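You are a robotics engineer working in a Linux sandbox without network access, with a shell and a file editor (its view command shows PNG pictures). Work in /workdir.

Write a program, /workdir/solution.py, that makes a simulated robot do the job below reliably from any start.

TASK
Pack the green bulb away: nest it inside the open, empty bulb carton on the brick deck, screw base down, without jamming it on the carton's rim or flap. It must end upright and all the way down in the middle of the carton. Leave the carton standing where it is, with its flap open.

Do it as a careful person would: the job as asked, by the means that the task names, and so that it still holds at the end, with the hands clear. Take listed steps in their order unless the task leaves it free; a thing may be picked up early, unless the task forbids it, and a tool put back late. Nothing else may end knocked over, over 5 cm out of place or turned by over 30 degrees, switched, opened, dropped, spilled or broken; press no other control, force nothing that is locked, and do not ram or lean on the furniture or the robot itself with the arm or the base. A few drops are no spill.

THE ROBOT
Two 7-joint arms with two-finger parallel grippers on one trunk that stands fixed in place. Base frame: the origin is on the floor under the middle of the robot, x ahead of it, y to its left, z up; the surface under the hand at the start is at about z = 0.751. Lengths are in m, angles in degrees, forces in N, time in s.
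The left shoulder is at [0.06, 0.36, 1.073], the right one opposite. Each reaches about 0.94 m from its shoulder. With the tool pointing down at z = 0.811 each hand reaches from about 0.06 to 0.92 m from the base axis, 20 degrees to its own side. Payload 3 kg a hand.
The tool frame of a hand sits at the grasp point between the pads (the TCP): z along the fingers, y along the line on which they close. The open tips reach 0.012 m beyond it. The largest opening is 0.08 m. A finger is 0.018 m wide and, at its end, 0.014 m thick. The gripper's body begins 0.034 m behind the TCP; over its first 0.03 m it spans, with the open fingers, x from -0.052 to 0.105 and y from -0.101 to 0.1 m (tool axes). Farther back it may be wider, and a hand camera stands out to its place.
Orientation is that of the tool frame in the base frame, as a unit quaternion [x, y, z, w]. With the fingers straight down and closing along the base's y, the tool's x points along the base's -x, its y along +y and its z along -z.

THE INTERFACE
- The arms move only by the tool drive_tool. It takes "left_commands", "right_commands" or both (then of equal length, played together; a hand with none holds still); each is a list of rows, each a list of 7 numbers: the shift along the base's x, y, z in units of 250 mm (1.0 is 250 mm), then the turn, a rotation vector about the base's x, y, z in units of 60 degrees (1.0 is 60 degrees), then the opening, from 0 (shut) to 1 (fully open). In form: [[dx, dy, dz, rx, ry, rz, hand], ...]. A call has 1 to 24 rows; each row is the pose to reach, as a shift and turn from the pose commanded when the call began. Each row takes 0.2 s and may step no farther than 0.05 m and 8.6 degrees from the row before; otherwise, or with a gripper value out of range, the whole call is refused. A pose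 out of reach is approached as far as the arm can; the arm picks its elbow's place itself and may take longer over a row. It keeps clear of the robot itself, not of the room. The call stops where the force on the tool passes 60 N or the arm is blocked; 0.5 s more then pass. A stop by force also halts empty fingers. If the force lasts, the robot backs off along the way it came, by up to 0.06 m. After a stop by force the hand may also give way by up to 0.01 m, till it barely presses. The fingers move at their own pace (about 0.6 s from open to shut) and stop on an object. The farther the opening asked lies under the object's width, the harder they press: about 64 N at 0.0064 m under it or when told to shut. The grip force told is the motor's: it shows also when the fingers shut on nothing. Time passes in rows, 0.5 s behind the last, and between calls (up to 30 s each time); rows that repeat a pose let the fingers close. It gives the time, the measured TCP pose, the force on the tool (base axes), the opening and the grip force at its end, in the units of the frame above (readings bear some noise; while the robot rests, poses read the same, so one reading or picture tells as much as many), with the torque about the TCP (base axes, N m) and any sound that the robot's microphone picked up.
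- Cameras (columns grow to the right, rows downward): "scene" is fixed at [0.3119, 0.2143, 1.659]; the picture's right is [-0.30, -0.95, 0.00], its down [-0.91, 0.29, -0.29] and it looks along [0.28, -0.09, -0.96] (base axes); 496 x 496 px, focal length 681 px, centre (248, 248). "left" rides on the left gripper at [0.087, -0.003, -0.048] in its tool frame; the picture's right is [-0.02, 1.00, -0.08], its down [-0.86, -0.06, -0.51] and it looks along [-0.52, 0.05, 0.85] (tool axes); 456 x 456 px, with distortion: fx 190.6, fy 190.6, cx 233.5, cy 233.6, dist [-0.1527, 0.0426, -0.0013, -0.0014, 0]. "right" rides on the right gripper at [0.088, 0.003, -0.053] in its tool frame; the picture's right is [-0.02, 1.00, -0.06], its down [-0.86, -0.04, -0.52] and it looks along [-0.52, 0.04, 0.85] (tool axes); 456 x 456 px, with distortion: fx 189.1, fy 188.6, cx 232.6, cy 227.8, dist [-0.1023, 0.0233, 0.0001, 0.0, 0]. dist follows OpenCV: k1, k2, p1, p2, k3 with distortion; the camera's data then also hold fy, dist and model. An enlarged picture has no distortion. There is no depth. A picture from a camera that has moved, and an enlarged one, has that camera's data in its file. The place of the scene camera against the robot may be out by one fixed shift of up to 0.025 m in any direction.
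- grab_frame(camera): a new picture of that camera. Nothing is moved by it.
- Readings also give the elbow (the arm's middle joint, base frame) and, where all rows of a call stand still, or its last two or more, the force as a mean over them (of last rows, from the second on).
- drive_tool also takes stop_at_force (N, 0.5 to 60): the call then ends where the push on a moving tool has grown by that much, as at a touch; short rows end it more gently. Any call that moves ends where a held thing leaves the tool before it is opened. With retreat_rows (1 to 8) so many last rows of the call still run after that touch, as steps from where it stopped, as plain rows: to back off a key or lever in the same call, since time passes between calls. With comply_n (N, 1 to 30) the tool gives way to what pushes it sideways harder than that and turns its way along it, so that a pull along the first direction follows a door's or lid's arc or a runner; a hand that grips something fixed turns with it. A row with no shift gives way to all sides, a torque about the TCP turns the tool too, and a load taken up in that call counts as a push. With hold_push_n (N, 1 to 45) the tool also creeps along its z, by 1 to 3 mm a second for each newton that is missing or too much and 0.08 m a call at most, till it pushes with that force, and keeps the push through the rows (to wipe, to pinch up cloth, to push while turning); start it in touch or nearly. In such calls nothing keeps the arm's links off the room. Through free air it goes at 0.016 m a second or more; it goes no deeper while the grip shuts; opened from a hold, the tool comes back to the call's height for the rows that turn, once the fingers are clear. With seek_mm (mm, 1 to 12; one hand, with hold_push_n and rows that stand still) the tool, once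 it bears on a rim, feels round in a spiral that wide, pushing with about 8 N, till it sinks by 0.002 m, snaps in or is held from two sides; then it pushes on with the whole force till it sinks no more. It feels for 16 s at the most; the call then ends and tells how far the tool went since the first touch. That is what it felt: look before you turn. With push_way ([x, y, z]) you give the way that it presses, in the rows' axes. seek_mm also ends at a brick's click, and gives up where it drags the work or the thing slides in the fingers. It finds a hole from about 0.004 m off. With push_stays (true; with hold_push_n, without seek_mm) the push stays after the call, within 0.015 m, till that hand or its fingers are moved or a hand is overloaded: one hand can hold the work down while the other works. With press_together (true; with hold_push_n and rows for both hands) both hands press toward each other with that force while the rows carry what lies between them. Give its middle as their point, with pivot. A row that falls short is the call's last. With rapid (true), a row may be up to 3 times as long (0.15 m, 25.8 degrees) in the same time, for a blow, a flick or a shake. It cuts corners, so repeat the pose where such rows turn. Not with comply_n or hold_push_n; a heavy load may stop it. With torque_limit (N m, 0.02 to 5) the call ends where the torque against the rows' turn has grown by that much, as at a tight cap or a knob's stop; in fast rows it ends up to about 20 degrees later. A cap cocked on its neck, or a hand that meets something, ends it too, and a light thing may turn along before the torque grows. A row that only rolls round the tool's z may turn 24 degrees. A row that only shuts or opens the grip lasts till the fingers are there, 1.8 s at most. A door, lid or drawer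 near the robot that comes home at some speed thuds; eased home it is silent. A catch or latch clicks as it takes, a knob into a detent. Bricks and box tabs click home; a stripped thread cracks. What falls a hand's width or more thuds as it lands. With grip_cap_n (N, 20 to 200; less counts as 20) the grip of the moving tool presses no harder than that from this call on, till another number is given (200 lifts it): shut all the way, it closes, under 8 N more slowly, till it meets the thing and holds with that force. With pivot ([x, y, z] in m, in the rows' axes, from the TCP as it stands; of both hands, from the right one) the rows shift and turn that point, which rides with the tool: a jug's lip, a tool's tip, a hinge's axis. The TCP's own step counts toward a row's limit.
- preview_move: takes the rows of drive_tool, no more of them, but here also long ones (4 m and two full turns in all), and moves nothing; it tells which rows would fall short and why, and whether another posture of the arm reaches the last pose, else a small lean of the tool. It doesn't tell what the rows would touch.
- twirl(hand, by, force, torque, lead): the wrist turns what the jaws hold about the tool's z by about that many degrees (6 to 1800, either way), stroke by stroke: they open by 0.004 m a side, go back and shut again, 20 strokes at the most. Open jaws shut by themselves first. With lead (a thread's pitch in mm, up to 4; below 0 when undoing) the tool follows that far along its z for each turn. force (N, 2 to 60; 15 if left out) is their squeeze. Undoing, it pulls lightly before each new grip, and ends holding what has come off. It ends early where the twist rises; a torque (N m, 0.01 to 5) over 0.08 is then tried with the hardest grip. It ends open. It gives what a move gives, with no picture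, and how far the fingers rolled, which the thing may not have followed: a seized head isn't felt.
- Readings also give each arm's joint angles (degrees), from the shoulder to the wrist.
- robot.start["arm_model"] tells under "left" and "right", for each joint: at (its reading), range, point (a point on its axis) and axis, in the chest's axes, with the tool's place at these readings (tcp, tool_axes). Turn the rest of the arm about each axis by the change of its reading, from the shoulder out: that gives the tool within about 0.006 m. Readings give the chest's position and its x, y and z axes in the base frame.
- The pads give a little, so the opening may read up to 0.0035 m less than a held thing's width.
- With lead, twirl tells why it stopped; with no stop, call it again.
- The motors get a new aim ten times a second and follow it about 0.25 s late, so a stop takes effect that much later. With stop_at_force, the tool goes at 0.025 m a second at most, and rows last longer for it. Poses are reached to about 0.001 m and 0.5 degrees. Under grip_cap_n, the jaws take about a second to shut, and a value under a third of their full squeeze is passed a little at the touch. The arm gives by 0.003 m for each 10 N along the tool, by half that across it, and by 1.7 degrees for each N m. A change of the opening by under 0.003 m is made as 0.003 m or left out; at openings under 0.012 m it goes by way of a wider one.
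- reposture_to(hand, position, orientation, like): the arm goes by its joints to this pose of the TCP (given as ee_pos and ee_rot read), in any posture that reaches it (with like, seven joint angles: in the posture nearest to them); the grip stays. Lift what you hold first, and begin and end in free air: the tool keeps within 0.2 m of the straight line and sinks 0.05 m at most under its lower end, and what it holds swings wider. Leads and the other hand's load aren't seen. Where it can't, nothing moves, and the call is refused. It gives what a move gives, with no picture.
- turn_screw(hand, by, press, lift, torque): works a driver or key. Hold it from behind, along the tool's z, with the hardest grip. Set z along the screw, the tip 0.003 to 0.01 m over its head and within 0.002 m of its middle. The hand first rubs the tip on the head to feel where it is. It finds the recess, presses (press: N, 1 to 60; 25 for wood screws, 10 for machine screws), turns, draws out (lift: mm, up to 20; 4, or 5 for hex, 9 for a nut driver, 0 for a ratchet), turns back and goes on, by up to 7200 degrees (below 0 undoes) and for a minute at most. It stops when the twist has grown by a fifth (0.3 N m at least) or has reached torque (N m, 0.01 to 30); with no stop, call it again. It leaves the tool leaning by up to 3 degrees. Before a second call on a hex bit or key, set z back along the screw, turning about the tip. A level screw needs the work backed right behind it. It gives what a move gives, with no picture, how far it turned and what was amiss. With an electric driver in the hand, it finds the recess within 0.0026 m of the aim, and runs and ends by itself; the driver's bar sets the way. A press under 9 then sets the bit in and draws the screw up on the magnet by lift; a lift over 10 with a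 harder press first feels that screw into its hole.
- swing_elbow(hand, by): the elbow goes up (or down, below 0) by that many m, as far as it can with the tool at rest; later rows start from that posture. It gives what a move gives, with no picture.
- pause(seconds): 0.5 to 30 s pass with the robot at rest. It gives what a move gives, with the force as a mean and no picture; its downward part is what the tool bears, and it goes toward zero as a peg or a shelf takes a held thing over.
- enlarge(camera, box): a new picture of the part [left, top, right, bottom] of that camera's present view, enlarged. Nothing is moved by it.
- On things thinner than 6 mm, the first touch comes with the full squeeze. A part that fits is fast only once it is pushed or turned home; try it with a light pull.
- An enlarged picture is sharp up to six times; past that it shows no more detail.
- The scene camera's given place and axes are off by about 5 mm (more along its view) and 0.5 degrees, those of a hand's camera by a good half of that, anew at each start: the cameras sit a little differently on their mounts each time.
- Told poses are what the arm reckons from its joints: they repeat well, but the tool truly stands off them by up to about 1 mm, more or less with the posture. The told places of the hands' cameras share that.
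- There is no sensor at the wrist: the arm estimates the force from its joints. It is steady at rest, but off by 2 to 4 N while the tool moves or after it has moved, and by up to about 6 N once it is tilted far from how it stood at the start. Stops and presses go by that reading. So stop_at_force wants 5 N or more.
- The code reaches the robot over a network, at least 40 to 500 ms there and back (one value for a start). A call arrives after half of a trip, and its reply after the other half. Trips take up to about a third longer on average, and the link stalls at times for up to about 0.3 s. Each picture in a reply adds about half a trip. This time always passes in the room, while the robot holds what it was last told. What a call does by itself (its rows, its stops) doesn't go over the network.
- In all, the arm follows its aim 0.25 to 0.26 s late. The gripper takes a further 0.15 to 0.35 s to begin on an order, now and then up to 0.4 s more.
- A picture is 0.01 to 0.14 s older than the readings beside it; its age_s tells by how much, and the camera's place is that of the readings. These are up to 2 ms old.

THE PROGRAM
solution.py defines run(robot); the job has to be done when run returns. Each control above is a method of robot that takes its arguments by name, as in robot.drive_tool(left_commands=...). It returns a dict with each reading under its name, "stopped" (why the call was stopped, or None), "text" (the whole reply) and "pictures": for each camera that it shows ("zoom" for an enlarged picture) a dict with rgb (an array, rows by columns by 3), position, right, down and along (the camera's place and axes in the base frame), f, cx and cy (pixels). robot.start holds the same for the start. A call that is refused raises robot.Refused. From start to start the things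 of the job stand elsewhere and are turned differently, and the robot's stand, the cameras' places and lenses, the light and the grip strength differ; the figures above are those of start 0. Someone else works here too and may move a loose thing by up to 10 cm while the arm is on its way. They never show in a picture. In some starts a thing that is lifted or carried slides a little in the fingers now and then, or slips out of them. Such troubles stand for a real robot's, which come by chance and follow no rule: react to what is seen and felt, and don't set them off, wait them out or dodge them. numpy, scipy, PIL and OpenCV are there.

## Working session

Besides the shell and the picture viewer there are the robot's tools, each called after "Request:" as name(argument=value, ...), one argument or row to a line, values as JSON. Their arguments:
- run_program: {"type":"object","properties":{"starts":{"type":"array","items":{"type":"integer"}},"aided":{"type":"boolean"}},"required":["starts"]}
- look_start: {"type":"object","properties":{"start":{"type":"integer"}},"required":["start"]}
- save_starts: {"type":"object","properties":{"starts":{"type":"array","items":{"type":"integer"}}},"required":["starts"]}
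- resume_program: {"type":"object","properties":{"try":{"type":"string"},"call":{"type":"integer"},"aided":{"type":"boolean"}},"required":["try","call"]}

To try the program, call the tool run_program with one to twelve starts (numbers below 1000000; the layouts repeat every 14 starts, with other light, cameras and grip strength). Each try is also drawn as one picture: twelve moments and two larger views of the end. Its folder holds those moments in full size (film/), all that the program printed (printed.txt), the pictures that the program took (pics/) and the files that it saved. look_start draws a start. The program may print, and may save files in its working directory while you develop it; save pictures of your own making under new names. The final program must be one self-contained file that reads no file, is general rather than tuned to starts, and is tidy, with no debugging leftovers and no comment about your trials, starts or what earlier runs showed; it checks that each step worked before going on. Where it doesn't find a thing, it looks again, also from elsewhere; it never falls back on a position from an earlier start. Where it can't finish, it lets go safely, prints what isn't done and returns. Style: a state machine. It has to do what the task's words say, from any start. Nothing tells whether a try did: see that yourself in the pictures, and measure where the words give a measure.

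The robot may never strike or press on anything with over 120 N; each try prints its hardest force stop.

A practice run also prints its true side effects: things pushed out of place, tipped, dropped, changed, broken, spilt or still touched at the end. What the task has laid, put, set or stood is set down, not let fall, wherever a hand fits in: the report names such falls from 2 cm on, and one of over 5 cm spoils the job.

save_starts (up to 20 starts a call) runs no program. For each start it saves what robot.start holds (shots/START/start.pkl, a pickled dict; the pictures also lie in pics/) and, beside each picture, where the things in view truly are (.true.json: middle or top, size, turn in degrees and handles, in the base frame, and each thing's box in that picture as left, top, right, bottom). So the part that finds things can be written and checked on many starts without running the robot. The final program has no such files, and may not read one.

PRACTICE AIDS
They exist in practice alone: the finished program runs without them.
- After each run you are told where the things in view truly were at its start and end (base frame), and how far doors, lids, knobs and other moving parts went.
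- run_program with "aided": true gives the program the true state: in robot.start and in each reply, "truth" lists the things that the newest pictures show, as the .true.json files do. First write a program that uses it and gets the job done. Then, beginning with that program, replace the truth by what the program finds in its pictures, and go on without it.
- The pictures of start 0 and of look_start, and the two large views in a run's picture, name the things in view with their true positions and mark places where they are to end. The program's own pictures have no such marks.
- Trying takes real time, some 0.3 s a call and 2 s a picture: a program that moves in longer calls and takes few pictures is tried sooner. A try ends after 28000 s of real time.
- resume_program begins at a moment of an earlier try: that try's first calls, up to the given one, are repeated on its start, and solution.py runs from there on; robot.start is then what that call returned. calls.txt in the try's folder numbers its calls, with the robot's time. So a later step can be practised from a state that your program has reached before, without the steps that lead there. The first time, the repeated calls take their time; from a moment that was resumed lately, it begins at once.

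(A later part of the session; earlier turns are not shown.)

Request:
run_program(
  starts=[2,6,9,10,5,4,13,0,3],
  aided=true,
)

```text
start 2: the program ran to its end; ended at 135 s after 75 calls; force stops 0; side effects: none; picture: runs/013_start2/film.png
truly, at the start (base frame, m): green bulb middle [0.628, 0.079, 0.822], turned -76.0 degrees; light bulb box middle [0.7, 0.253, 0.826], turned -19.0 degrees; red bulb middle [0.677, -0.206, 0.822], turned -84.0 degrees; bulb box lid middle [0.721, 0.314, 0.9], turned to 150.0 degrees (shut 0.0, open 150.0)
truly, at the end (base frame, m): green bulb middle [0.699, 0.252, 0.824], turned -64.0 degrees; light bulb box middle [0.7, 0.253, 0.826], turned -19.0 degrees; bulb box lid middle [0.721, 0.314, 0.9], turned to 150.0 degrees (shut 0.0, open 150.0); taped-off cord end middle [0.933, 0.126, 0.774], turned -120.0 degrees; test clamp lid middle [0.567, 0.61, 0.807], turned to -0.0 degrees (shut 0.0, open 100.0); thin blue wire middle [1.056, 0.245, 0.778]; long red wire middle [1.046, 0.173, 0.782]; bright blue wire middle [1.078, 0.25, 0.78]
truly, parts that move: bulb box lid turns from 0 (shut) to 150 (open) degrees: 150 at the start, 150 to 150 on the way, 150 at the end; test clamp lid turns from 0 (shut) to 100 (open) degrees: -0 at the start, -0 to -0 on the way, -0 at the end
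scenario place [0.643, 0.183, 1, 60, 60, -20]
Done: the green bulb is down in the middle of the carton.
FB MB FC MC P A G C N R V 134.1

start 6: the program ran to its end; ended at 53 s after 37 calls; force stops 0; side effects: green bulb broken; green bulb was dropped, not set down; picture: runs/013_start6/film.png
truly, at the start (base frame, m): green bulb middle [0.557, 0.126, 0.811], turned -175.0 degrees; light bulb box middle [0.632, -0.136, 0.815], turned 98.0 degrees; bulb box lid middle [0.568, -0.145, 0.888], turned to 150.0 degrees (shut 0.0, open 150.0); red bulb middle [0.549, -0.301, 0.811], turned -90.0 degrees; test clamp lid middle [0.635, 0.465, 0.795], turned to -0.0 degrees (shut 0.0, open 100.0)
truly, at the end (base frame, m): green bulb middle [7.562, -2.292, -59.962], turned -150.0 degrees; light bulb box middle [0.632, -0.136, 0.815], turned 98.0 degrees; bulb box lid middle [0.568, -0.145, 0.888], turned to 150.0 degrees (shut 0.0, open 150.0); red bulb middle [0.549, -0.301, 0.811], turned -90.0 degrees; test clamp lid middle [0.635, 0.465, 0.795], turned to -0.0 degrees (shut 0.0, open 100.0)
truly, parts that move: bulb box lid turns from 0 (shut) to 150 (open) degrees: 150 at the start, 150 to 150 on the way, 150 at the end; test clamp lid turns from 0 (shut) to 100 (open) degrees: -0 at the start, -0 to -0 on the way, -0 at the end
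scenario place [0.521, -0.079, 0, 300, 300, -20]
Not done: the green bulb is not packed away, as the green bulb is nowhere to be seen.
FB GU 53.0

start 9: the program ran to its end; ended at 168 s after 78 calls; force stops 0; side effects: none; picture: runs/013_start9/film.png
truly, at the start (base frame, m): green bulb middle [0.662, 0.017, 0.729], turned 85.0 degrees; light bulb box middle [0.638, -0.188, 0.733], turned -61.0 degrees; red bulb middle [0.665, -0.382, 0.729], turned -90.0 degrees; bulb box lid middle [0.689, -0.16, 0.798], turned to 150.0 degrees (shut 0.0, open 150.0)
truly, at the end (base frame, m): green bulb middle [0.639, -0.188, 0.731], turned 85.0 degrees; light bulb box middle [0.638, -0.188, 0.733], turned -61.0 degrees; bulb box lid middle [0.689, -0.16, 0.798], turned to 150.0 degrees (shut 0.0, open 150.0); red bulb middle [0.665, -0.382, 0.729], turned -90.0 degrees; blackened bulb middle [0.655, 0.55, 0.763], turned -90.0 degrees; breaker switch middle [0.65, 0.708, 0.745], turned to -28.0 degrees (shut -28.0, open 28.0); test clamp lid middle [0.651, 0.448, 0.716], turned to -0.0 degrees (shut 0.0, open 100.0); white banner offcut middle [0.975, -0.379, 0.683], its own corners [[0.816, -0.106, 0.683], [1.041, -0.669, 0.683], [1.091, -0.65, 0.683], [0.986, -0.177, 0.685]], 100% lying open
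truly, parts that move: bulb box lid turns from 0 (shut) to 150 (open) degrees: 150 at the start, 150 to 150 on the way, 150 at the end; breaker switch turns from -28 (shut) to 28 (open) degrees: -28 at the start, -28 to -28 on the way, -28 at the end; test clamp lid turns from 0 (shut) to 100 (open) degrees: -0 at the start, -0 to -0 on the way, -0 at the end
scenario place [0.762, -0.104, 1, 30, 210, 0]
Done: the green bulb is down in the middle of the carton.
FB MB FC MC P A G C N R V 167.0

start 10: the program ran to its end; ended at 113 s after 75 calls; force stops 0; side effects: none; picture: runs/013_start10/film.png
truly, at the start (base frame, m): green bulb middle [0.612, -0.02, 0.801], turned -47.0 degrees; light bulb box middle [0.733, -0.054, 0.805], turned 4.0 degrees; red bulb middle [0.715, -0.323, 0.801], turned -93.0 degrees; bulb box lid middle [0.729, 0.004, 0.876], turned to 150.0 degrees (shut 0.0, open 150.0); test clamp lid middle [0.703, 0.368, 0.786], turned to -0.0 degrees (shut 0.0, open 100.0); blackened bulb middle [0.713, 0.47, 0.838], turned -93.0 degrees
truly, at the end (base frame, m): green bulb middle [0.734, -0.05, 0.803], turned 48.0 degrees; light bulb box middle [0.733, -0.053, 0.805], turned 5.0 degrees; bulb box lid middle [0.729, 0.005, 0.876], turned to 150.0 degrees (shut 0.0, open 150.0); taped-off cord end middle [0.92, -0.129, 0.754], turned -40.0 degrees; red bulb middle [0.715, -0.323, 0.801], turned -93.0 degrees; blackened bulb middle [0.713, 0.47, 0.838], turned -93.0 degrees; long red wire middle [1.051, -0.081, 0.762]; test clamp lid middle [0.703, 0.368, 0.786], turned to -0.0 degrees (shut 0.0, open 100.0); breaker switch middle [0.716, 0.629, 0.818], turned to -28.0 degrees (shut -28.0, open 28.0); thin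 blue wire middle [1.078, -0.024, 0.758]
truly, parts that move: bulb box lid turns from 0 (shut) to 150 (open) degrees: 150 at the start, 150 to 150 on the way, 150 at the end; test clamp lid turns from 0 (shut) to 100 (open) degrees: -0 at the start, -0 to -0 on the way, -0 at the end; breaker switch turns from -28 (shut) to 28 (open) degrees: -28 at the start, -28 to -28 on the way, -28 at the end
scenario place [0.739, -0.139, 1, 0, 90, -20]
Done: the green bulb is down in the middle of the carton.
FB MB FC MC P A G C N R V 112.5

start 5: the program ran to its end; ended at 111 s after 75 calls; force stops 0; side effects: none; picture: runs/013_start5/film.png
truly, at the start (base frame, m): green bulb middle [0.571, -0.112, 0.797], turned -173.0 degrees; light bulb box middle [0.682, -0.039, 0.801], turned -163.0 degrees; bulb box lid middle [0.702, -0.102, 0.874], turned to 150.0 degrees (shut 0.0, open 150.0); red bulb middle [0.699, -0.269, 0.797], turned -85.0 degrees
truly, at the end (base frame, m): green bulb middle [0.682, -0.042, 0.799], turned 106.0 degrees; light bulb box middle [0.682, -0.04, 0.801], turned -163.0 degrees; bulb box lid middle [0.701, -0.103, 0.874], turned to 150.0 degrees (shut 0.0, open 150.0); red bulb middle [0.699, -0.269, 0.797], turned -85.0 degrees; blackened bulb middle [0.598, 0.672, 0.834], turned -85.0 degrees; taped-off cord end middle [0.938, 0.048, 0.749], turned 139.0 degrees; test clamp lid middle [0.604, 0.555, 0.782], turned to -0.0 degrees (shut 0.0, open 100.0)
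truly, parts that move: bulb box lid turns from 0 (shut) to 150 (open) degrees: 150 at the start, 150 to 150 on the way, 150 at the end; test clamp lid turns from 0 (shut) to 100 (open) degrees: -0 at the start, -0 to -0 on the way, -0 at the end
scenario place [0.617, -0.14, 1, 30, 15, -20]
Done: the green bulb is down in the middle of the carton.
FB MB FC MC P A G C N R V 111.3

start 4: the program ran to its end; ended at 110 s after 75 calls; force stops 0; side effects: none; picture: runs/013_start4/film.png
truly, at the start (base frame, m): green bulb middle [0.58, -0.178, 0.77], turned -12.0 degrees; light bulb box middle [0.741, 0.151, 0.774], turned -106.0 degrees; bulb box lid middle [0.796, 0.135, 0.844], turned to 150.0 degrees (shut 0.0, open 150.0); red bulb middle [0.639, -0.39, 0.77], turned -89.0 degrees; test clamp lid middle [0.608, 0.431, 0.756], turned to -0.0 degrees (shut 0.0, open 100.0)
truly, at the end (base frame, m): green bulb middle [0.741, 0.152, 0.772], turned -102.0 degrees; light bulb box middle [0.74, 0.152, 0.774], turned -107.0 degrees; bulb box lid middle [0.795, 0.135, 0.844], turned to 150.0 degrees (shut 0.0, open 150.0); taped-off cord end middle [0.878, -0.038, 0.726], turned -117.0 degrees; thin blue wire middle [1.01, 0.069, 0.729]; long red wire middle [0.992, 0.008, 0.732]; bright blue wire middle [1.024, 0.072, 0.73]; short blue wire middle [1.035, 0.053, 0.734]; pale red wire middle [1.036, 0.057, 0.728]; ribbed cream lamp holder middle [1.078, 0.07, 0.738], turned 165.0 degrees; white lamp holder middle [1.086, 0.212, 0.747], turned -90.0 degrees; looped blue wire middle [1.048, 0.015, 0.723]; looped red wire middle [1.073, 0.047, 0.735]; red bulb middle [0.639, -0.39, 0.77], turned -89.0 degrees; test clamp lid middle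 [0.608, 0.431, 0.756], turned to -0.0 degrees (shut 0.0, open 100.0); long blue wire middle [1.097, 0.085, 0.726]
truly, parts that move: bulb box lid turns from 0 (shut) to 150 (open) degrees: 150 at the start, 150 to 150 on the way, 150 at the end; test clamp lid turns from 0 (shut) to 100 (open) degrees: -0 at the start, -0 to -0 on the way, -0 at the end; breaker switch turns from -28 (shut) to 28 (open) degrees: -28 at the start, -28 to -28 on the way, -28 at the end; lighter key slides from 0 (shut) to 4 (open) mm: -0 at the start, -0 to -0 on the way, -0 at the end
scenario place [0.704, 0.075, 1, 90, 60, -20]
Done: the green bulb is down in the middle of the carton.
FB MB FC MC P A G C N R V 109.5

start 13: the program ran to its end; ended at 151 s after 75 calls; force stops 0; side effects: none; picture: runs/013_start13/film.png
truly, at the start (base frame, m): green bulb middle [0.666, -0.336, 0.756], turned 77.0 degrees; light bulb box middle [0.714, -0.099, 0.76], turned -111.0 degrees; bulb box lid middle [0.768, -0.12, 0.829], turned to 150.0 degrees (shut 0.0, open 150.0); red bulb middle [0.629, -0.482, 0.756], turned -96.0 degrees
truly, at the end (base frame, m): green bulb middle [0.712, -0.101, 0.758], turned -10.0 degrees; light bulb box middle [0.714, -0.099, 0.76], turned -111.0 degrees; bulb box lid middle [0.768, -0.12, 0.829], turned to 150.0 degrees (shut 0.0, open 150.0); long red wire middle [1.029, -0.14, 0.718]; thin blue wire middle [1.054, -0.082, 0.716]; blackened bulb middle [0.718, 0.429, 0.792], turned -96.0 degrees; short blue wire end middle [1.006, -0.297, 0.709], turned -44.0 degrees; bright blue wire middle [1.069, -0.08, 0.717]; short blue wire middle [1.077, -0.101, 0.721]; pale red wire middle [1.079, -0.097, 0.715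]; looped blue wire middle [1.083, -0.141, 0.71]; taped brown cord middle [1.071, -0.244, 0.712]; looped red wire middle [1.114, -0.112, 0.722]; red bulb middle [0.629, -0.482, 0.756], turned -96.0 degrees; ribbed cream lamp holder middle [1.122, -0.089, 0.725], turned 157.0 degrees
truly, parts that move: bulb box lid turns from 0 (shut) to 150 (open) degrees: 150 at the start, 150 to 150 on the way, 150 at the end; test clamp lid turns from 0 (shut) to 100 (open) degrees: -0 at the start, -0 to -0 on the way, -0 at the end
scenario place [0.655, -0.412, 1, 330, 285, -10]
Done: the green bulb is down in the middle of the carton.
FB MB FC MC P A G C N R V 150.4

start 0: the program ran to its end; ended at 87 s after 63 calls; force stops 0; side effects: none; picture: runs/013_start0/film.png
truly, at the start (base frame, m): green bulb middle [0.585, 0.119, 0.804], turned 22.0 degrees; light bulb box middle [0.59, 0.258, 0.808], turned -77.0 degrees; bulb box lid middle [0.655, 0.273, 0.882], turned to 150.0 degrees (shut 0.0, open 150.0); red bulb middle [0.635, -0.163, 0.804], turned -97.0 degrees
truly, at the end (base frame, m): green bulb middle [0.59, 0.259, 0.806], turned 53.0 degrees; light bulb box middle [0.59, 0.258, 0.808], turned -77.0 degrees; bulb box lid middle [0.655, 0.273, 0.882], turned to 150.0 degrees (shut 0.0, open 150.0); test clamp lid middle [0.69, 0.461, 0.788], turned to -0.0 degrees (shut 0.0, open 100.0)
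truly, parts that move: bulb box lid turns from 0 (shut) to 150 (open) degrees: 150 at the start, 150 to 150 on the way, 150 at the end; test clamp lid turns from 0 (shut) to 100 (open) degrees: -0 at the start, -0 to -0 on the way, -0 at the end
scenario force [20, -30]
Done: the green bulb is down in the middle of the carton.
FB MB FC MC P A G C N R V 86.9

start 3: the program ran to its end; ended at 95 s after 63 calls; force stops 0; side effects: none; picture: runs/013_start3/film.png
truly, at the start (base frame, m): green bulb middle [0.719, -0.047, 0.894], turned 7.0 degrees; light bulb box middle [0.767, 0.165, 0.898], turned -106.0 degrees; red bulb middle [0.652, -0.204, 0.894], turned -88.0 degrees; bulb box lid middle [0.83, 0.146, 0.978], turned to 150.0 degrees (shut 0.0, open 150.0); test clamp lid middle [0.67, 0.579, 0.877], turned to -0.0 degrees (shut 0.0, open 100.0)
truly, at the end (base frame, m): green bulb middle [0.767, 0.166, 0.896], turned 35.0 degrees; light bulb box middle [0.767, 0.165, 0.898], turned -106.0 degrees; bulb box lid middle [0.83, 0.146, 0.978], turned to 150.0 degrees (shut 0.0, open 150.0); taped-off cord end middle [0.982, 0.04, 0.841], turned -79.0 degrees; long red wire middle [1.116, 0.111, 0.85]; red bulb middle [0.652, -0.204, 0.894], turned -88.0 degrees
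truly, parts that move: bulb box lid turns from 0 (shut) to 150 (open) degrees: 150 at the start, 150 to 150 on the way, 150 at the end; test clamp lid turns from 0 (shut) to 100 (open) degrees: -0 at the start, -0 to -0 on the way, -0 at the end
scenario force [-20, 30]
Done: the green bulb is down in the middle of the carton.
FB MB FC MC P A G C N R V 94.8
```

```bash
cd /workdir; ls runs | tail -12; cat runs/013_start6/log.txt | head -60; cat runs/013_start6/printed.txt | head -30
```

```text
012_start3
012_start300007
012_start400010
013_start0
013_start10
013_start13
013_start2
013_start3
013_start4
013_start5
013_start6
013_start9
   2.8    #1 right 11 [0.4198, -0.5499, 1.1111] [ 0.  0. -0.] [1.3, 0.6, 0.5] 0.0799 G [0.557, 0.126, 0.811] rel [-137.2  676.5  298.7] tilt 0 B [0.632, -0.136] 
   5.8    #2 left 12 [0.5571, 0.1265, 1.0235] [-60. -20.   0.] [-0.6, -0.3, -0.4] 0.0799 G [0.557, 0.126, 0.811] rel [ 72.2  -0.4 199.9] tilt 0 B [0.632, -0.136] 
   7.8    #3 left 7 [0.5567, 0.1253, 0.84] [-60. -20.  -0.] [0.8, 0.2, -0.5] 0.0799 G [0.557, 0.126, 0.811] rel [10.3  0.7 27.1] tilt 0 B [0.632, -0.136] 
  10.5    #4 left 4 [0.5568, 0.1257, 0.8399] [-60. -20.  -0.] [0.7, 0.4, -0.8] 0.0597 G [0.557, 0.126, 0.811] rel [10.   0.4 27.1] tilt 0 B [0.632, -0.136] 
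  13.1    #5 left 7 [0.5566, 0.1256, 1.0235] [-60. -20.   0.] [-0.4, -0.2, -0.5] 0.0594 G [0.556, 0.126, 0.994] rel [10.7 -0.3 27.5] tilt 0 B [0.632, -0.136] 
  15.3    #6 left 8 [0.5209, -0.0791, 1.024] [-60. -20.   0.] [-0.1, -0.1, 0.4] 0.0594 G [0.521, -0.079, 0.995] rel [ 9.9  0.1 27.3] tilt 0 B [0.632, -0.136] 
  17.3    #7 left 7 [0.5213, -0.079, 0.8491] [-60. -20.   0.] [-0.5, 0.0, -2.4] 0.0589 G [0.521, -0.079, 0.82] rel [10.1 -0.4 27.3] tilt 0 B [0.632, -0.136] 
  18.9    #8 left 5 [0.5216, -0.0792, 0.8403] [-60. -20.   0.] [0.3, 0.1, 0.8] 0.0589 G [0.522, -0.079, 0.811] rel [10.   0.3 27.5] tilt 0 B [0.632, -0.136] 
  20.6    #9 left 4 [0.5217, -0.0787, 0.8386] [-60. -20.  -0.] [0.7, -0.2, -0.7] 0.0799 G [0.512, -0.076, 0.81] rel [16.7 -7.  24.3] tilt 10 B [0.632, -0.136] 
  22.6    #10 left 7 [0.5213, -0.0787, 1.0241] [-60. -20.  -0.] [0.1, -0.6, -0.5] 0.0799 G [7.562, -2.292, -59.962] rel [16112.5  5217.3 59050.3] tilt 54 B [0.632, -0.136] EXTRA ['heard: crash']
  25.6    #11 left 12 [0.5024, 0.2275, 1.1411] [ 0. -0. -0.] [-0.3, -0.7, -0.3] 0.0799 G [7.562, -2.292, -59.962] rel [-6932.3 -2533.5 61117.1] tilt 54 B [0.632, -0.136] 
  28.4    #12 right 11 [0.6219, -0.2629, 1.1114] [ 0.  0. -0.] [-0.9, -1.4, -0.6] 0.0799 G [7.562, -2.292, -59.962] rel [-6940.1 -1784.8 61081. ] tilt 54 B [0.632, -0.136] 
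  29.5 STAGED
  29.5 STATE find_bulb
  29.5    #14 grab_frame {'camera': 'left'}
  29.5    #15 grab_frame {'camera': 'right'}
  29.5    #16 grab_frame {'camera': 'scene'}
  32.8    #17 right 11 [0.4204, -0.5501, 1.1114] [ 0.  0. -0.] [0.2, 1.8, 0.0] 0.0799 G [7.562, -2.292, -59.962] rel [-7141.6 -1619.7 61076.8] tilt 54 B [0.632, -0.136] 
  34.4    #18 left 5 [0.5599, 0.2992, 1.1115] [-7.  0. -0.] [0.3, -1.3, -0.6] 0.0799 G [7.562, -2.292, -59.962] rel [-7390.9 -1697.  61059.1] tilt 54 B [0.632, -0.136] 
  34.4    #19 grab_frame {'camera': 'left'}
  34.4    #20 grab_frame {'camera': 'scene'}
  36.6    #21 left 7 [0.7304, 0.299, 1.1118] [-5.  0.  0.] [-0.9, -0.4, -0.6] 0.0799 G [7.562, -2.292, -59.962] rel [-7291.8 -2199.3 61035.9] tilt 54 B [0.632, -0.136] 
  36.6    #22 grab_frame {'camera': 'left'}
  36.6    #23 grab_frame {'camera': 'scene'}
  39.7    #24 left 11 [0.5577, -0.0062, 1.1118] [-36.  -0.  -0.] [0.2, -0.3, 0.3] 0.0799 G [7.562, -2.292, -59.962] rel [-6627.9  2257.7 61116.8] tilt 54 B [0.632, -0.136] 
  39.7    #25 grab_frame {'camera': 'left'}
  39.7    #26 grab_frame {'camera': 'scene'}
  41.8    #27 left 6 [0.7135, 0.004, 1.1113] [-29.  -4.  -0.] [-0.5, 0.7, -0.2] 0.0799 G [7.562, -2.292, -59.962] rel [-3112.4  1566.3 61400.2] tilt 54 B [0.632, -0.136] 
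  41.8    #28 grab_frame {'camera': 'left'}
  41.8    #29 grab_frame {'camera': 'scene'}
  46.3    #30 left 18 [0.4197, 0.55, 1.1122] [ 0. -0.  0.] [0.7, -1.9, 0.5] 0.0799 G [7.562, -2.292, -59.962] rel [-7020.1 -2842.  61088.4] tilt 54 B [0.632, -0.136] 
  49.1    #31 right 10 [0.5597, -0.2981, 1.1119] [7. 0. 0.] [0.3, 0.1, -0.7] 0.0799 G [7.562, -2.292, -59.962] rel [-6936.2 -3090.6 61035.8] tilt 54 B [0.632, -0.136] 
  49.1    #32 grab_frame {'camera': 'right'}
  49.1    #33 grab_frame {'camera': 'scene'}
  51.5    #34 right 7 [0.7303, -0.2998, 1.1113] [ 6. -0.  0.] [-0.3, 0.9, -0.6] 0.0799 G [7.562, -2.292, -59.962] rel [-6237.3 -2742.4 61107.8] tilt 54 B [0.632, -0.136] 
  51.5    #35 grab_frame {'camera': 'right'}
  51.5    #36 grab_frame {'camera': 'scene'}
  51.5   -> GIVE_UP cpu 0.4 None
  51.5 STATE give_up
  53.0    #37 right 3 [0.7302, -0.2999, 1.1114] [ 6. -0.  0.] [-0.2, 0.9, -0.6] 0.0799 G [7.562, -2.292, -59.962] rel [-6115.3 -2736.5 61120.5] tilt 54 B [0.632, -0.136] 
  53.0   -> None cpu 0.0 
scenario place [0.521, -0.079, 0, 300, 300, -20]
Not done: the green bulb is not packed away, as the green bulb is nowhere to be seen.
FB GU 53.0
```

```bash
cd /workdir/dev; cat build.sh; ./build.sh final; wc -l sol.py; sed -n 1,420p sol.py
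```

```text
#!/bin/sh
# build.sh dev [hook] | final
cd /workdir/dev
cat p1.py p2.py > sol.py
if [ "$1" = final ]; then cp sol.py ../solution.py; else cat sol.py devtail.py $2 > ../solution.py; fi
python3 -m py_compile ../solution.py; rm -rf ../__pycache__
1242 sol.py
"""Packs the green bulb, screw base down, into the open bulb carton.

The bulb and the carton are measured by fitting their shapes to the hand cameras' pictures.
The fingers do not fit into the carton beside the globe, so the globe is held by the very
fingertips, lowered until these are just over the rim, and let go there.

Lengths are in metres, angles in degrees, places in the robot's base frame.
"""
from collections import Counter
from dataclasses import dataclass, replace
from enum import Enum, auto
from functools import cached_property
from itertools import chain, product

import cv2
import numpy as np
from scipy.optimize import least_squares
from scipy.spatial.transform import Rotation

UP = np.array([0.0, 0.0, 1.0])
HANDS = ("left", "right")
RED, GREEN = 0, 1

# Where loose things are looked for: the room in front of the robot, at table heights.
ROOM_LOW = np.array([0.30, -0.75, 0.55])
ROOM_HIGH = np.array([1.00, 0.75, 1.10])

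# A household bulb. Its glass is a row of spheres on the axis; all shares are of the globe's radius.
USUAL_RADIUS = 0.030
GLASS_DEPTHS = np.linspace(0.0, 1.6, 17)
GLASS_RADII = np.interp(GLASS_DEPTHS, [0, 0.1, 0.25, 0.5, 0.75, 1.0, 1.25, 1.6],
                        [1, 0.97, 0.915, 0.785, 0.665, 0.575, 0.50, 0.43])
GLASS_FRINGE = 0.16
FOOT_DEPTH = 2.53
LYING_TILT = 77.0

# The carton that goes with a bulb: first guesses as shares of the globe's radius, and its flap.
CARTON_HALF_SHARE = 1.06
CARTON_RIM_SHARE = 1.28
FLAP_SLOPE = 30.0
RIM_CELL = 0.00025

# How far a hand's camera may sit off its told place (m) and axes (rad).
MOUNT_SPREAD = np.array([0.003, 0.003, 0.004, 0.005, 0.005, 0.005])

# The arms.
FINGERS_DOWN = Rotation.from_quat([0.0, 1.0, 0.0, 0.0])
SHOULDER = np.array([0.06, 0.36, 0.0])  # the left one, from the chest
WRIST_BEHIND, WRIST_ASIDE = 0.207, 0.088
LONGEST_STRETCH = 0.705                 # from shoulder to wrist
YAW_RANGE = 150.0
PARKING = np.array([0.42, 0.55, 0.0])   # of the left hand
FAST, STEADY, SLOW = 0.04, 0.02, 0.005  # steps per row
TURN_STEP = 7.0
SETTLING_TIME = 0.5

# The gripper, in the tool frame.
TIP_LENGTH, TIP_HALF_WIDTH = 0.012, 0.009
FULL_OPENING = 0.08
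BODY_BOX = np.array([[-0.052, -0.101, -0.25], [0.105, 0.101, -0.034]])
FINGERS_BOX = np.array([[-TIP_HALF_WIDTH, -0.056, -0.034], [TIP_HALF_WIDTH, 0.056, TIP_LENGTH]])
NEAR_SIGHT = np.array([0.035, 0.0, 0.17])  # where a thing shows well, also past a held bulb
FAR_SIGHT = np.array([0.01, 0.0, 0.26])
GRIP_FORCE = 30.0
TOUCH_FORCE = 7.0

# The job.
DEEP_GRIP = 0.003                       # the globe's centre beyond the TCP
SHALLOW_GRIPS = (0.006, 0.010)          # the same for the way into the carton: least and most
LONGEST_FALL = 0.045                    # from the fingertips to the carton's floor
TIP_GAP = 0.002                         # between fingertips and rim when letting go
SLIDE_NOISE = [0.0025, np.inf, 0.004]   # smaller changes of the held bulb cannot be told from noise
SWING_NOISE = 3.5
TRIES_PER_HOLD = 3                      # then the bulb is stood down and taken afresh
MOST_VISITS = 8                         # of any one state


# ---------------------------------------------------------------- geometry

def unit(v):
    return v / np.linalg.norm(v, axis=-1, keepdims=True)


def heading(angle):
    return np.array([np.cos(np.radians(angle)), np.sin(np.radians(angle)), 0.0])


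def bearing(v):
    return np.degrees(np.arctan2(v[1], v[0]))


def wrapped(angle):
    return (angle + 180.0) % 360.0 - 180.0


def flat_distance(a, b):
    return np.linalg.norm((a - b)[..., :2], axis=-1)


def tilt_of(axis):
    return np.degrees(np.arccos(np.clip(axis[2], -1.0, 1.0)))


def turn_between(a, b):
    normal = np.cross(a, b)
    sine = np.linalg.norm(normal)
    return Rotation.from_rotvec(normal / max(sine, 1e-12) * np.arctan2(sine, a @ b))


@dataclass
class Bulb:
    centre: np.ndarray      # of the globe
    axis: np.ndarray        # from the screw base to the crown
    radius: float
    stretch: float = 1.0    # of the length against the width

    @property
    def crown(self):
        return self.radius * self.stretch

    @property
    def foot(self):
        return FOOT_DEPTH * self.crown

    @property
    def screw_base(self):
        return self.centre - 0.85 * self.foot * self.axis

    @property
    def lying(self):
        return tilt_of(self.axis) > 45.0

    def ray_gaps(self, origin, rays):
        """How far each ray passes outside the glass."""
        squeeze = np.eye(3) + (1.0 / self.stretch - 1.0) * np.outer(self.axis, self.axis)
        spheres = squeeze @ (self.centre - origin) - np.outer(GLASS_DEPTHS * self.radius, self.axis)
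        across = (spheres ** 2).sum(1) - (unit(rays @ squeeze) @ spheres.T) ** 2
        return (np.sqrt(np.maximum(across, 0.0)) - GLASS_RADII * self.radius).min(1)

    def misfit(self, view, sights):
        return self.ray_gaps(view.origin, sights @ view.axes.T)

    def hides(self, origin, points):
        """Which of the points lie behind the bulb or close to its outline."""
        rays = unit(points - origin)
        past_base = np.linalg.norm(np.cross(rays, self.screw_base - origin), axis=1)
        return (self.ray_gaps(origin, rays) < 0.004) | (past_base < 0.6 * self.radius)


@dataclass
class Carton:
    centre: np.ndarray      # of the opening, at the rim's height
    yaw: float              # towards the flap
    half: float             # half the opening's width

    def place(self, ahead, aside, up=0.0):
        """A point given in half widths from the middle of the opening."""
        return self.centre + self.half * (ahead * heading(self.yaw) + aside * heading(self.yaw + 90) + up * UP)

    def rim_edges(self):
        corners = [self.place(a, b) for a, b in ((1, -1), (1, 1), (-1, 1), (-1, -1))]
        return [(corners[i], corners[(i + 1) % 4]) for i in range(4)]

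    def on_flap(self, out, aside):
        slope = np.radians(FLAP_SLOPE)
        return self.place(1 + 2.05 * out * np.cos(slope), 1.03 * aside, 2.05 * out * np.sin(slope))

    def flap_edges(self):
        return [(self.on_flap(0, -1), self.on_flap(1, -1)), (self.on_flap(0, 1), self.on_flap(1, 1)),
                (self.on_flap(1, -1), self.on_flap(1, 1))]

    def top_points(self):
        """Points all over the opening and the flap with its tab."""
        steps = np.linspace(-1.05, 1.05, 7)
        return np.array([point for a, b in product(steps, steps)
                         for point in (self.place(a, b), self.on_flap(0.56 * (1 + a), b))])

    def misfit(self, view, trace):
        edges = self.rim_edges()
        return np.concatenate([unit(np.cross(sights @ view.axes.T, edges[side][1] - edges[side][0]))
                               @ (edges[side][0] - view.origin) for side, sights in trace])


class View:
    """One picture with its camera. `mount` corrects the camera's told place and axes."""

    def __init__(self, picture, mount=None):
        self.rgb = np.asarray(picture["rgb"], np.float32)
        self.size = np.array(self.rgb.shape[1::-1])
        self.told_origin = np.asarray(picture["position"], float)
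        self.told_axes = np.column_stack([picture["right"], picture["down"], picture["along"]])
        self.focal = np.array([picture["f"], picture.get("fy", picture["f"])], float)
        self.middle = np.array([picture["cx"], picture["cy"]], float) - 0.5
        self.dist = np.asarray(picture.get("dist", np.zeros(5)), float)
        self.origin, self.axes = self.told_origin, self.told_axes
        if mount is not None:
            self.remount(mount)

    def remount(self, mount):
        self.origin = self.told_origin + self.told_axes @ mount[:3]
        self.axes = self.told_axes @ Rotation.from_rotvec(mount[3:]).as_matrix()

    def distort(self, xy):
        k1, k2, p1, p2, k3 = self.dist
        x, y = xy[..., 0], xy[..., 1]
        r2 = x * x + y * y
        held = np.minimum(r2, 4.0)
        gain = np.maximum(1 + held * (k1 + held * (k2 + held * k3)), 0.7)
        return np.stack([x * gain + 2 * p1 * x * y + p2 * (r2 + 2 * x * x),
                         y * gain + p1 * (r2 + 2 * y * y) + 2 * p2 * x * y], -1)

    def project(self, points):
        local = (points - self.origin) @ self.axes
        xy = np.clip(local[..., :2] / np.maximum(local[..., 2:], 1e-6), -9.0, 9.0)
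        return self.middle + self.focal * self.distort(xy)

    def sights(self, pixels):
        """Unit rays through the pixels, in the camera's axes."""
        seen = (pixels - self.middle) / self.focal
        xy = seen.copy()
        for _ in range(25):
            xy += 0.6 * (seen - self.distort(xy))
        return unit(np.concatenate([xy, np.ones_like(xy[..., :1])], -1))

    def at_level(self, point, level):
        """Where the line of sight through the point comes down to that height."""
        ray = unit(point - self.origin)
        return self.origin + ray * (level - self.origin[2]) / min(ray[2], -0.01)

    def shows(self, pixels, margin=2.0):
        return ((pixels >= margin) & (pixels <= self.size - 1 - margin)).all(-1)

    def sample(self, pixels):
        grid = np.float32(pixels).reshape(-1, pixels.shape[-2], 2)
        colours = cv2.remap(self.rgb, grid, None, cv2.INTER_LINEAR, borderMode=cv2.BORDER_REPLICATE)
        return colours.reshape(*pixels.shape[:-1], 3)


def agreement(shape, traces, lenient=False):
    """The share of the traced outline that lies on the shape, for each (view, trace) pair."""
    tolerance = 0.0025 if lenient else 0.0012
    return np.array([np.mean(abs(shape.misfit(view, trace)) < tolerance) for view, trace in traces])


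def fit_shape(build, count, traces, calibrate):
    """Robustly fits build(x) to (view, trace) pairs, with x in spreads from the guess.
    With `calibrate` the camera's mount is fitted too. Returns the shape and the mount."""
    def residuals(x, scale):
        shape = build(x)
        for view, _ in traces if calibrate else ():
            view.remount(x[count:] * MOUNT_SPREAD)
        gaps = np.concatenate([shape.misfit(view, trace) for view, trace in traces])
        return np.concatenate([np.sign(gaps) * np.sqrt(np.log1p((gaps / scale) ** 2)), 2.0 * x])

    x = np.zeros(count + len(MOUNT_SPREAD) * calibrate)
    for scale in (0.004, 0.0012, 0.0005):
        x = least_squares(residuals, x, args=(scale,), max_nfev=25, ftol=1e-4).x
    return build(x), x[count:] * MOUNT_SPREAD if calibrate else None


# ---------------------------------------------------------------- seeing the bulb

def tint(view, channel, blur):
    """How strongly each pixel is of pure red or of pure green."""
    red, green, blue = cv2.split(cv2.GaussianBlur(view.rgb, (0, 0), blur))
    if channel == RED:
        return (red - np.maximum(green, blue)) / (red + 8.0) - 0.2
    return np.minimum(green - red, 2.0 * (green - blue)) / (green + 8.0)


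def outlines(mask):
    return cv2.findContours(mask.astype(np.uint8), cv2.RETR_EXTERNAL, cv2.CHAIN_APPROX_NONE)[0]


def spot_globes(view, channel=GREEN):
    """Rough places of the coloured globes in a picture, by their apparent size, best first."""
    strength = tint(view, channel, 0.8)
    found = []
    for outline in outlines(strength > 0.3):
        if cv2.contourArea(outline) < 60:
            continue
        blob = np.zeros(strength.shape, np.uint8)
        cv2.fillPoly(blob, [cv2.convexHull(outline)], 1)
        depth = cv2.distanceTransform(np.pad(blob, 1), cv2.DIST_L2, cv2.DIST_MASK_PRECISE)[1:-1, 1:-1]
        roundness = np.pi * depth.max() ** 2 / blob.sum()
        solidity = cv2.contourArea(outline) / blob.sum()
        if roundness < 0.5 or solidity < 0.72:
            continue
        core = np.argwhere(depth > 0.6 * depth.max())[:, ::-1]
        core = view.sights(core[::1 + len(core) // 400].astype(float))
        border = view.sights(outlines(blob)[0][:, 0].astype(float))
        nearest = (core @ border.T).max(1)
        sine = np.sqrt(1.0 - nearest.min() ** 2)
        place = view.origin + view.axes @ core[nearest.argmin()] * 0.95 * USUAL_RADIUS / sine
        if (place > ROOM_LOW - 0.08).all() and (place < ROOM_HIGH + 0.08).all():
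            found.append((np.median(strength[blob > 0]) * solidity * min(roundness, 0.8), place))
    return sorted(found, key=lambda item: -item[0])


def locate_globes(views, channel=GREEN):
    """Places of the globes that the views show, crossed between the views, best first."""
    spots = [(view, score, place) for view in views for score, place in spot_globes(view, channel)[:4]]
    found = [(score, place) for _, score, place in spots]
    for i, (view_a, score_a, a) in enumerate(spots):
        for view_b, score_b, b in spots[:i]:
            if view_a is view_b:
                continue
            weights = []
            for view, place in ((view_a, a), (view_b, b)):
                span = np.linalg.norm(place - view.origin)
                along = np.outer(place - view.origin, place - view.origin) / span ** 2
                weights.append(along / (0.1 * span) ** 2 + (np.eye(3) - along) / (0.002 + 0.02 * span ** 2) ** 2)
            place = np.linalg.solve(sum(weights), weights[0] @ a + weights[1] @ b)
            if sum((p - place) @ w @ (p - place) for p, w in zip((a, b), weights)) < 16.0:
                found.append((score_a + score_b - np.sqrt(np.trace(np.linalg.inv(sum(weights)))) * 5, place))
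    places = []
    for _, place in sorted(found, key=lambda item: -item[0]):
        if all(np.linalg.norm(place - other) > 0.15 for other in places):
            places.append(place)
    return places


def trace_glass(view, near):
    """Sights along the outline of the green glass that covers the given point, or None."""
    strength = tint(view, GREEN, 1.2)
    pixel = view.project(near)
    reach = view.focal[0] * USUAL_RADIUS / np.linalg.norm(near - view.origin)
    disc = np.zeros(strength.shape, np.uint8)
    cv2.circle(disc, tuple(int(v) for v in pixel), int(0.7 * reach), 1, -1)
    level = np.percentile(strength[disc > 0], 70) if disc.any() else 0.0
    if level < 0.25:
        return None
    mask = cv2.morphologyEx(np.uint8(strength > 0.42 * level), cv2.MORPH_OPEN, np.ones((5, 5), np.uint8))
    shapes = [o for o in outlines(mask) if cv2.contourArea(o) > reach ** 2]
    if not shapes:
        return None
    outline = max(shapes, key=lambda o: cv2.pointPolygonTest(o, tuple(map(float, pixel)), True))[:, 0].astype(float)

    # A fringe of the glass mirrors the room, so the true outline is the sharp step a little outside the green.
    along = unit(np.roll(outline, -12, 0) - np.roll(outline, 12, 0) + 1e-9)
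    picks = np.linspace(0, len(outline) - 1, 90).astype(int)
    points, outward = outline[picks], along[picks, ::-1] * [-1, 1]
    offsets = np.arange(-3.0, 4.0 + GLASS_FRINGE * reach, 0.5)
    strips = points[:, None] + offsets[:, None] * outward[:, None]
    colours = sum(view.sample(strips + side * along[picks, None]) for side in (-3, -1.5, 0, 1.5, 3))
    steps = np.linalg.norm(colours[:, 4:] - colours[:, :-4], axis=2)
    points = points + offsets[steps.argmax(1) + 2, None] * outward
    points = points[view.shows(points, 6.0)]
    return view.sights(points) if len(points) > 40 else None


def fit_bulb(guess, traces, place, axis=0.0, size=0.0, calibrate=False):
    """Fits the bulb to glass traces; place, axis and size tell how unsure the guess is."""
    across = turn_between(UP, guess.axis).as_matrix()[:, :2]

    def build(x):
        return Bulb(guess.centre + place * x[:3], unit(guess.axis + axis * across @ x[3:5]),
                    guess.radius * (1.0 + size * x[5]), guess.stretch + 0.5 * size * x[6])

    return fit_shape(build, 7, traces, calibrate)


def likeliest_stance(bulb, traces):
    """The bulb standing, or lying with its crown in some direction: whichever the outlines bear out."""
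    def misfit(guess):
        return sum(np.log1p((guess.misfit(view, trace) / 0.003) ** 2).mean() for view, trace in traces)

    tilt = np.radians(LYING_TILT)
    axes = [UP] + [np.sin(tilt) * heading(angle) + np.cos(tilt) * UP for angle in range(0, 360, 4)]
    return min((replace(bulb, axis=axis) for axis in axes), key=misfit)


def swing_about(hinge, view, bulb):
    """By what angle the bulb is turned about that direction, judged by where its green neck meets the base."""
    facing = np.cross(hinge, bulb.axis)
    way = np.sign(facing @ (view.origin - bulb.centre))
    arc = np.linspace(-0.6, 0.6, 15)[:, None]
    collar = (GLASS_RADII[-1] * bulb.radius * (np.cos(arc) * way * facing + np.sin(arc) * hinge)
              - GLASS_DEPTHS[-1] * bulb.crown * bulb.axis)
    angles = -way * np.arange(-30.0, 41.0)
    collars = [bulb.centre + Rotation.from_rotvec(np.radians(angle) * hinge).apply(collar) for angle in angles]
    red, green, blue = np.log(view.sample(view.project(np.array(collars))).mean(1) + 8.0).T
    greenness = np.minimum.accumulate(green - (red + blue) / 2)
    return angles[2 + np.argmax((greenness[:-4] - greenness[4:]) * np.exp(-abs(greenness[4:]) / 0.08))]


# ---------------------------------------------------------------- seeing the carton

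def edge_share(across, along):
    """0 to 1: how clearly colour steps across a line rather than along it."""
    return np.maximum(across - 2.0 * along, 0.0) / (across + 10.0)


def edge_support(view, a, b, slack):
    """How well the picture shows a straight edge within `slack` of the line from a to b."""
    pixels = view.project(np.linspace(a, b, 18)[1:-1])
    seen = view.shows(pixels)
    along = unit(np.gradient(pixels, axis=0) + 1e-9)
    normal = along[:, ::-1] * [-1, 1]
    reach = slack * view.focal[0] / np.linalg.norm(a - view.origin)
    strips = pixels + np.linspace(-reach, reach, 9)[:, None, None] * normal
    steps = [np.linalg.norm(view.sample(strips + d) - view.sample(strips - d), axis=2) for d in (normal, along)]
    return (edge_share(*steps) * seen).mean(1).max()


def carton_likeness(view, carton):
    """0 to 1: whether a plain, pale flap with straight edges stands at a darker opening."""
    grid = list(product((-0.6, -0.2, 0.2, 0.6), repeat=2))
    flap = view.sample(view.project(np.array([carton.on_flap(0.4 + 0.4 * a, b) for a, b in grid])))
    inside = view.sample(view.project(np.array([carton.place(a, b) for a, b in grid])))
    pale, dark = np.median(flap, 0) + 1.0, np.median(inside, 0) + 1.0
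    contrast = np.clip((1.0 - dark.mean() / pale.mean()) / 0.3, 0.05, 1.0)
    plain = np.mean(np.linalg.norm(flap - pale, axis=1) < 0.35 * pale.mean())
    grey = np.prod([np.clip((c.min() / c.max() - 0.45) / 0.25, 0.05, 1.0) for c in (pale, dark + 15.0)])
    edges = np.mean([edge_support(view, a, b, 0.004) for a, b in carton.flap_edges()])
    return contrast * plain * grey * (0.2 + 0.8 * edges)


def spot_cartons(view, rim, half, low, high, cell=0.002):
    """(score, carton) for the square openings that the picture shows at the rim's height, best first."""
```

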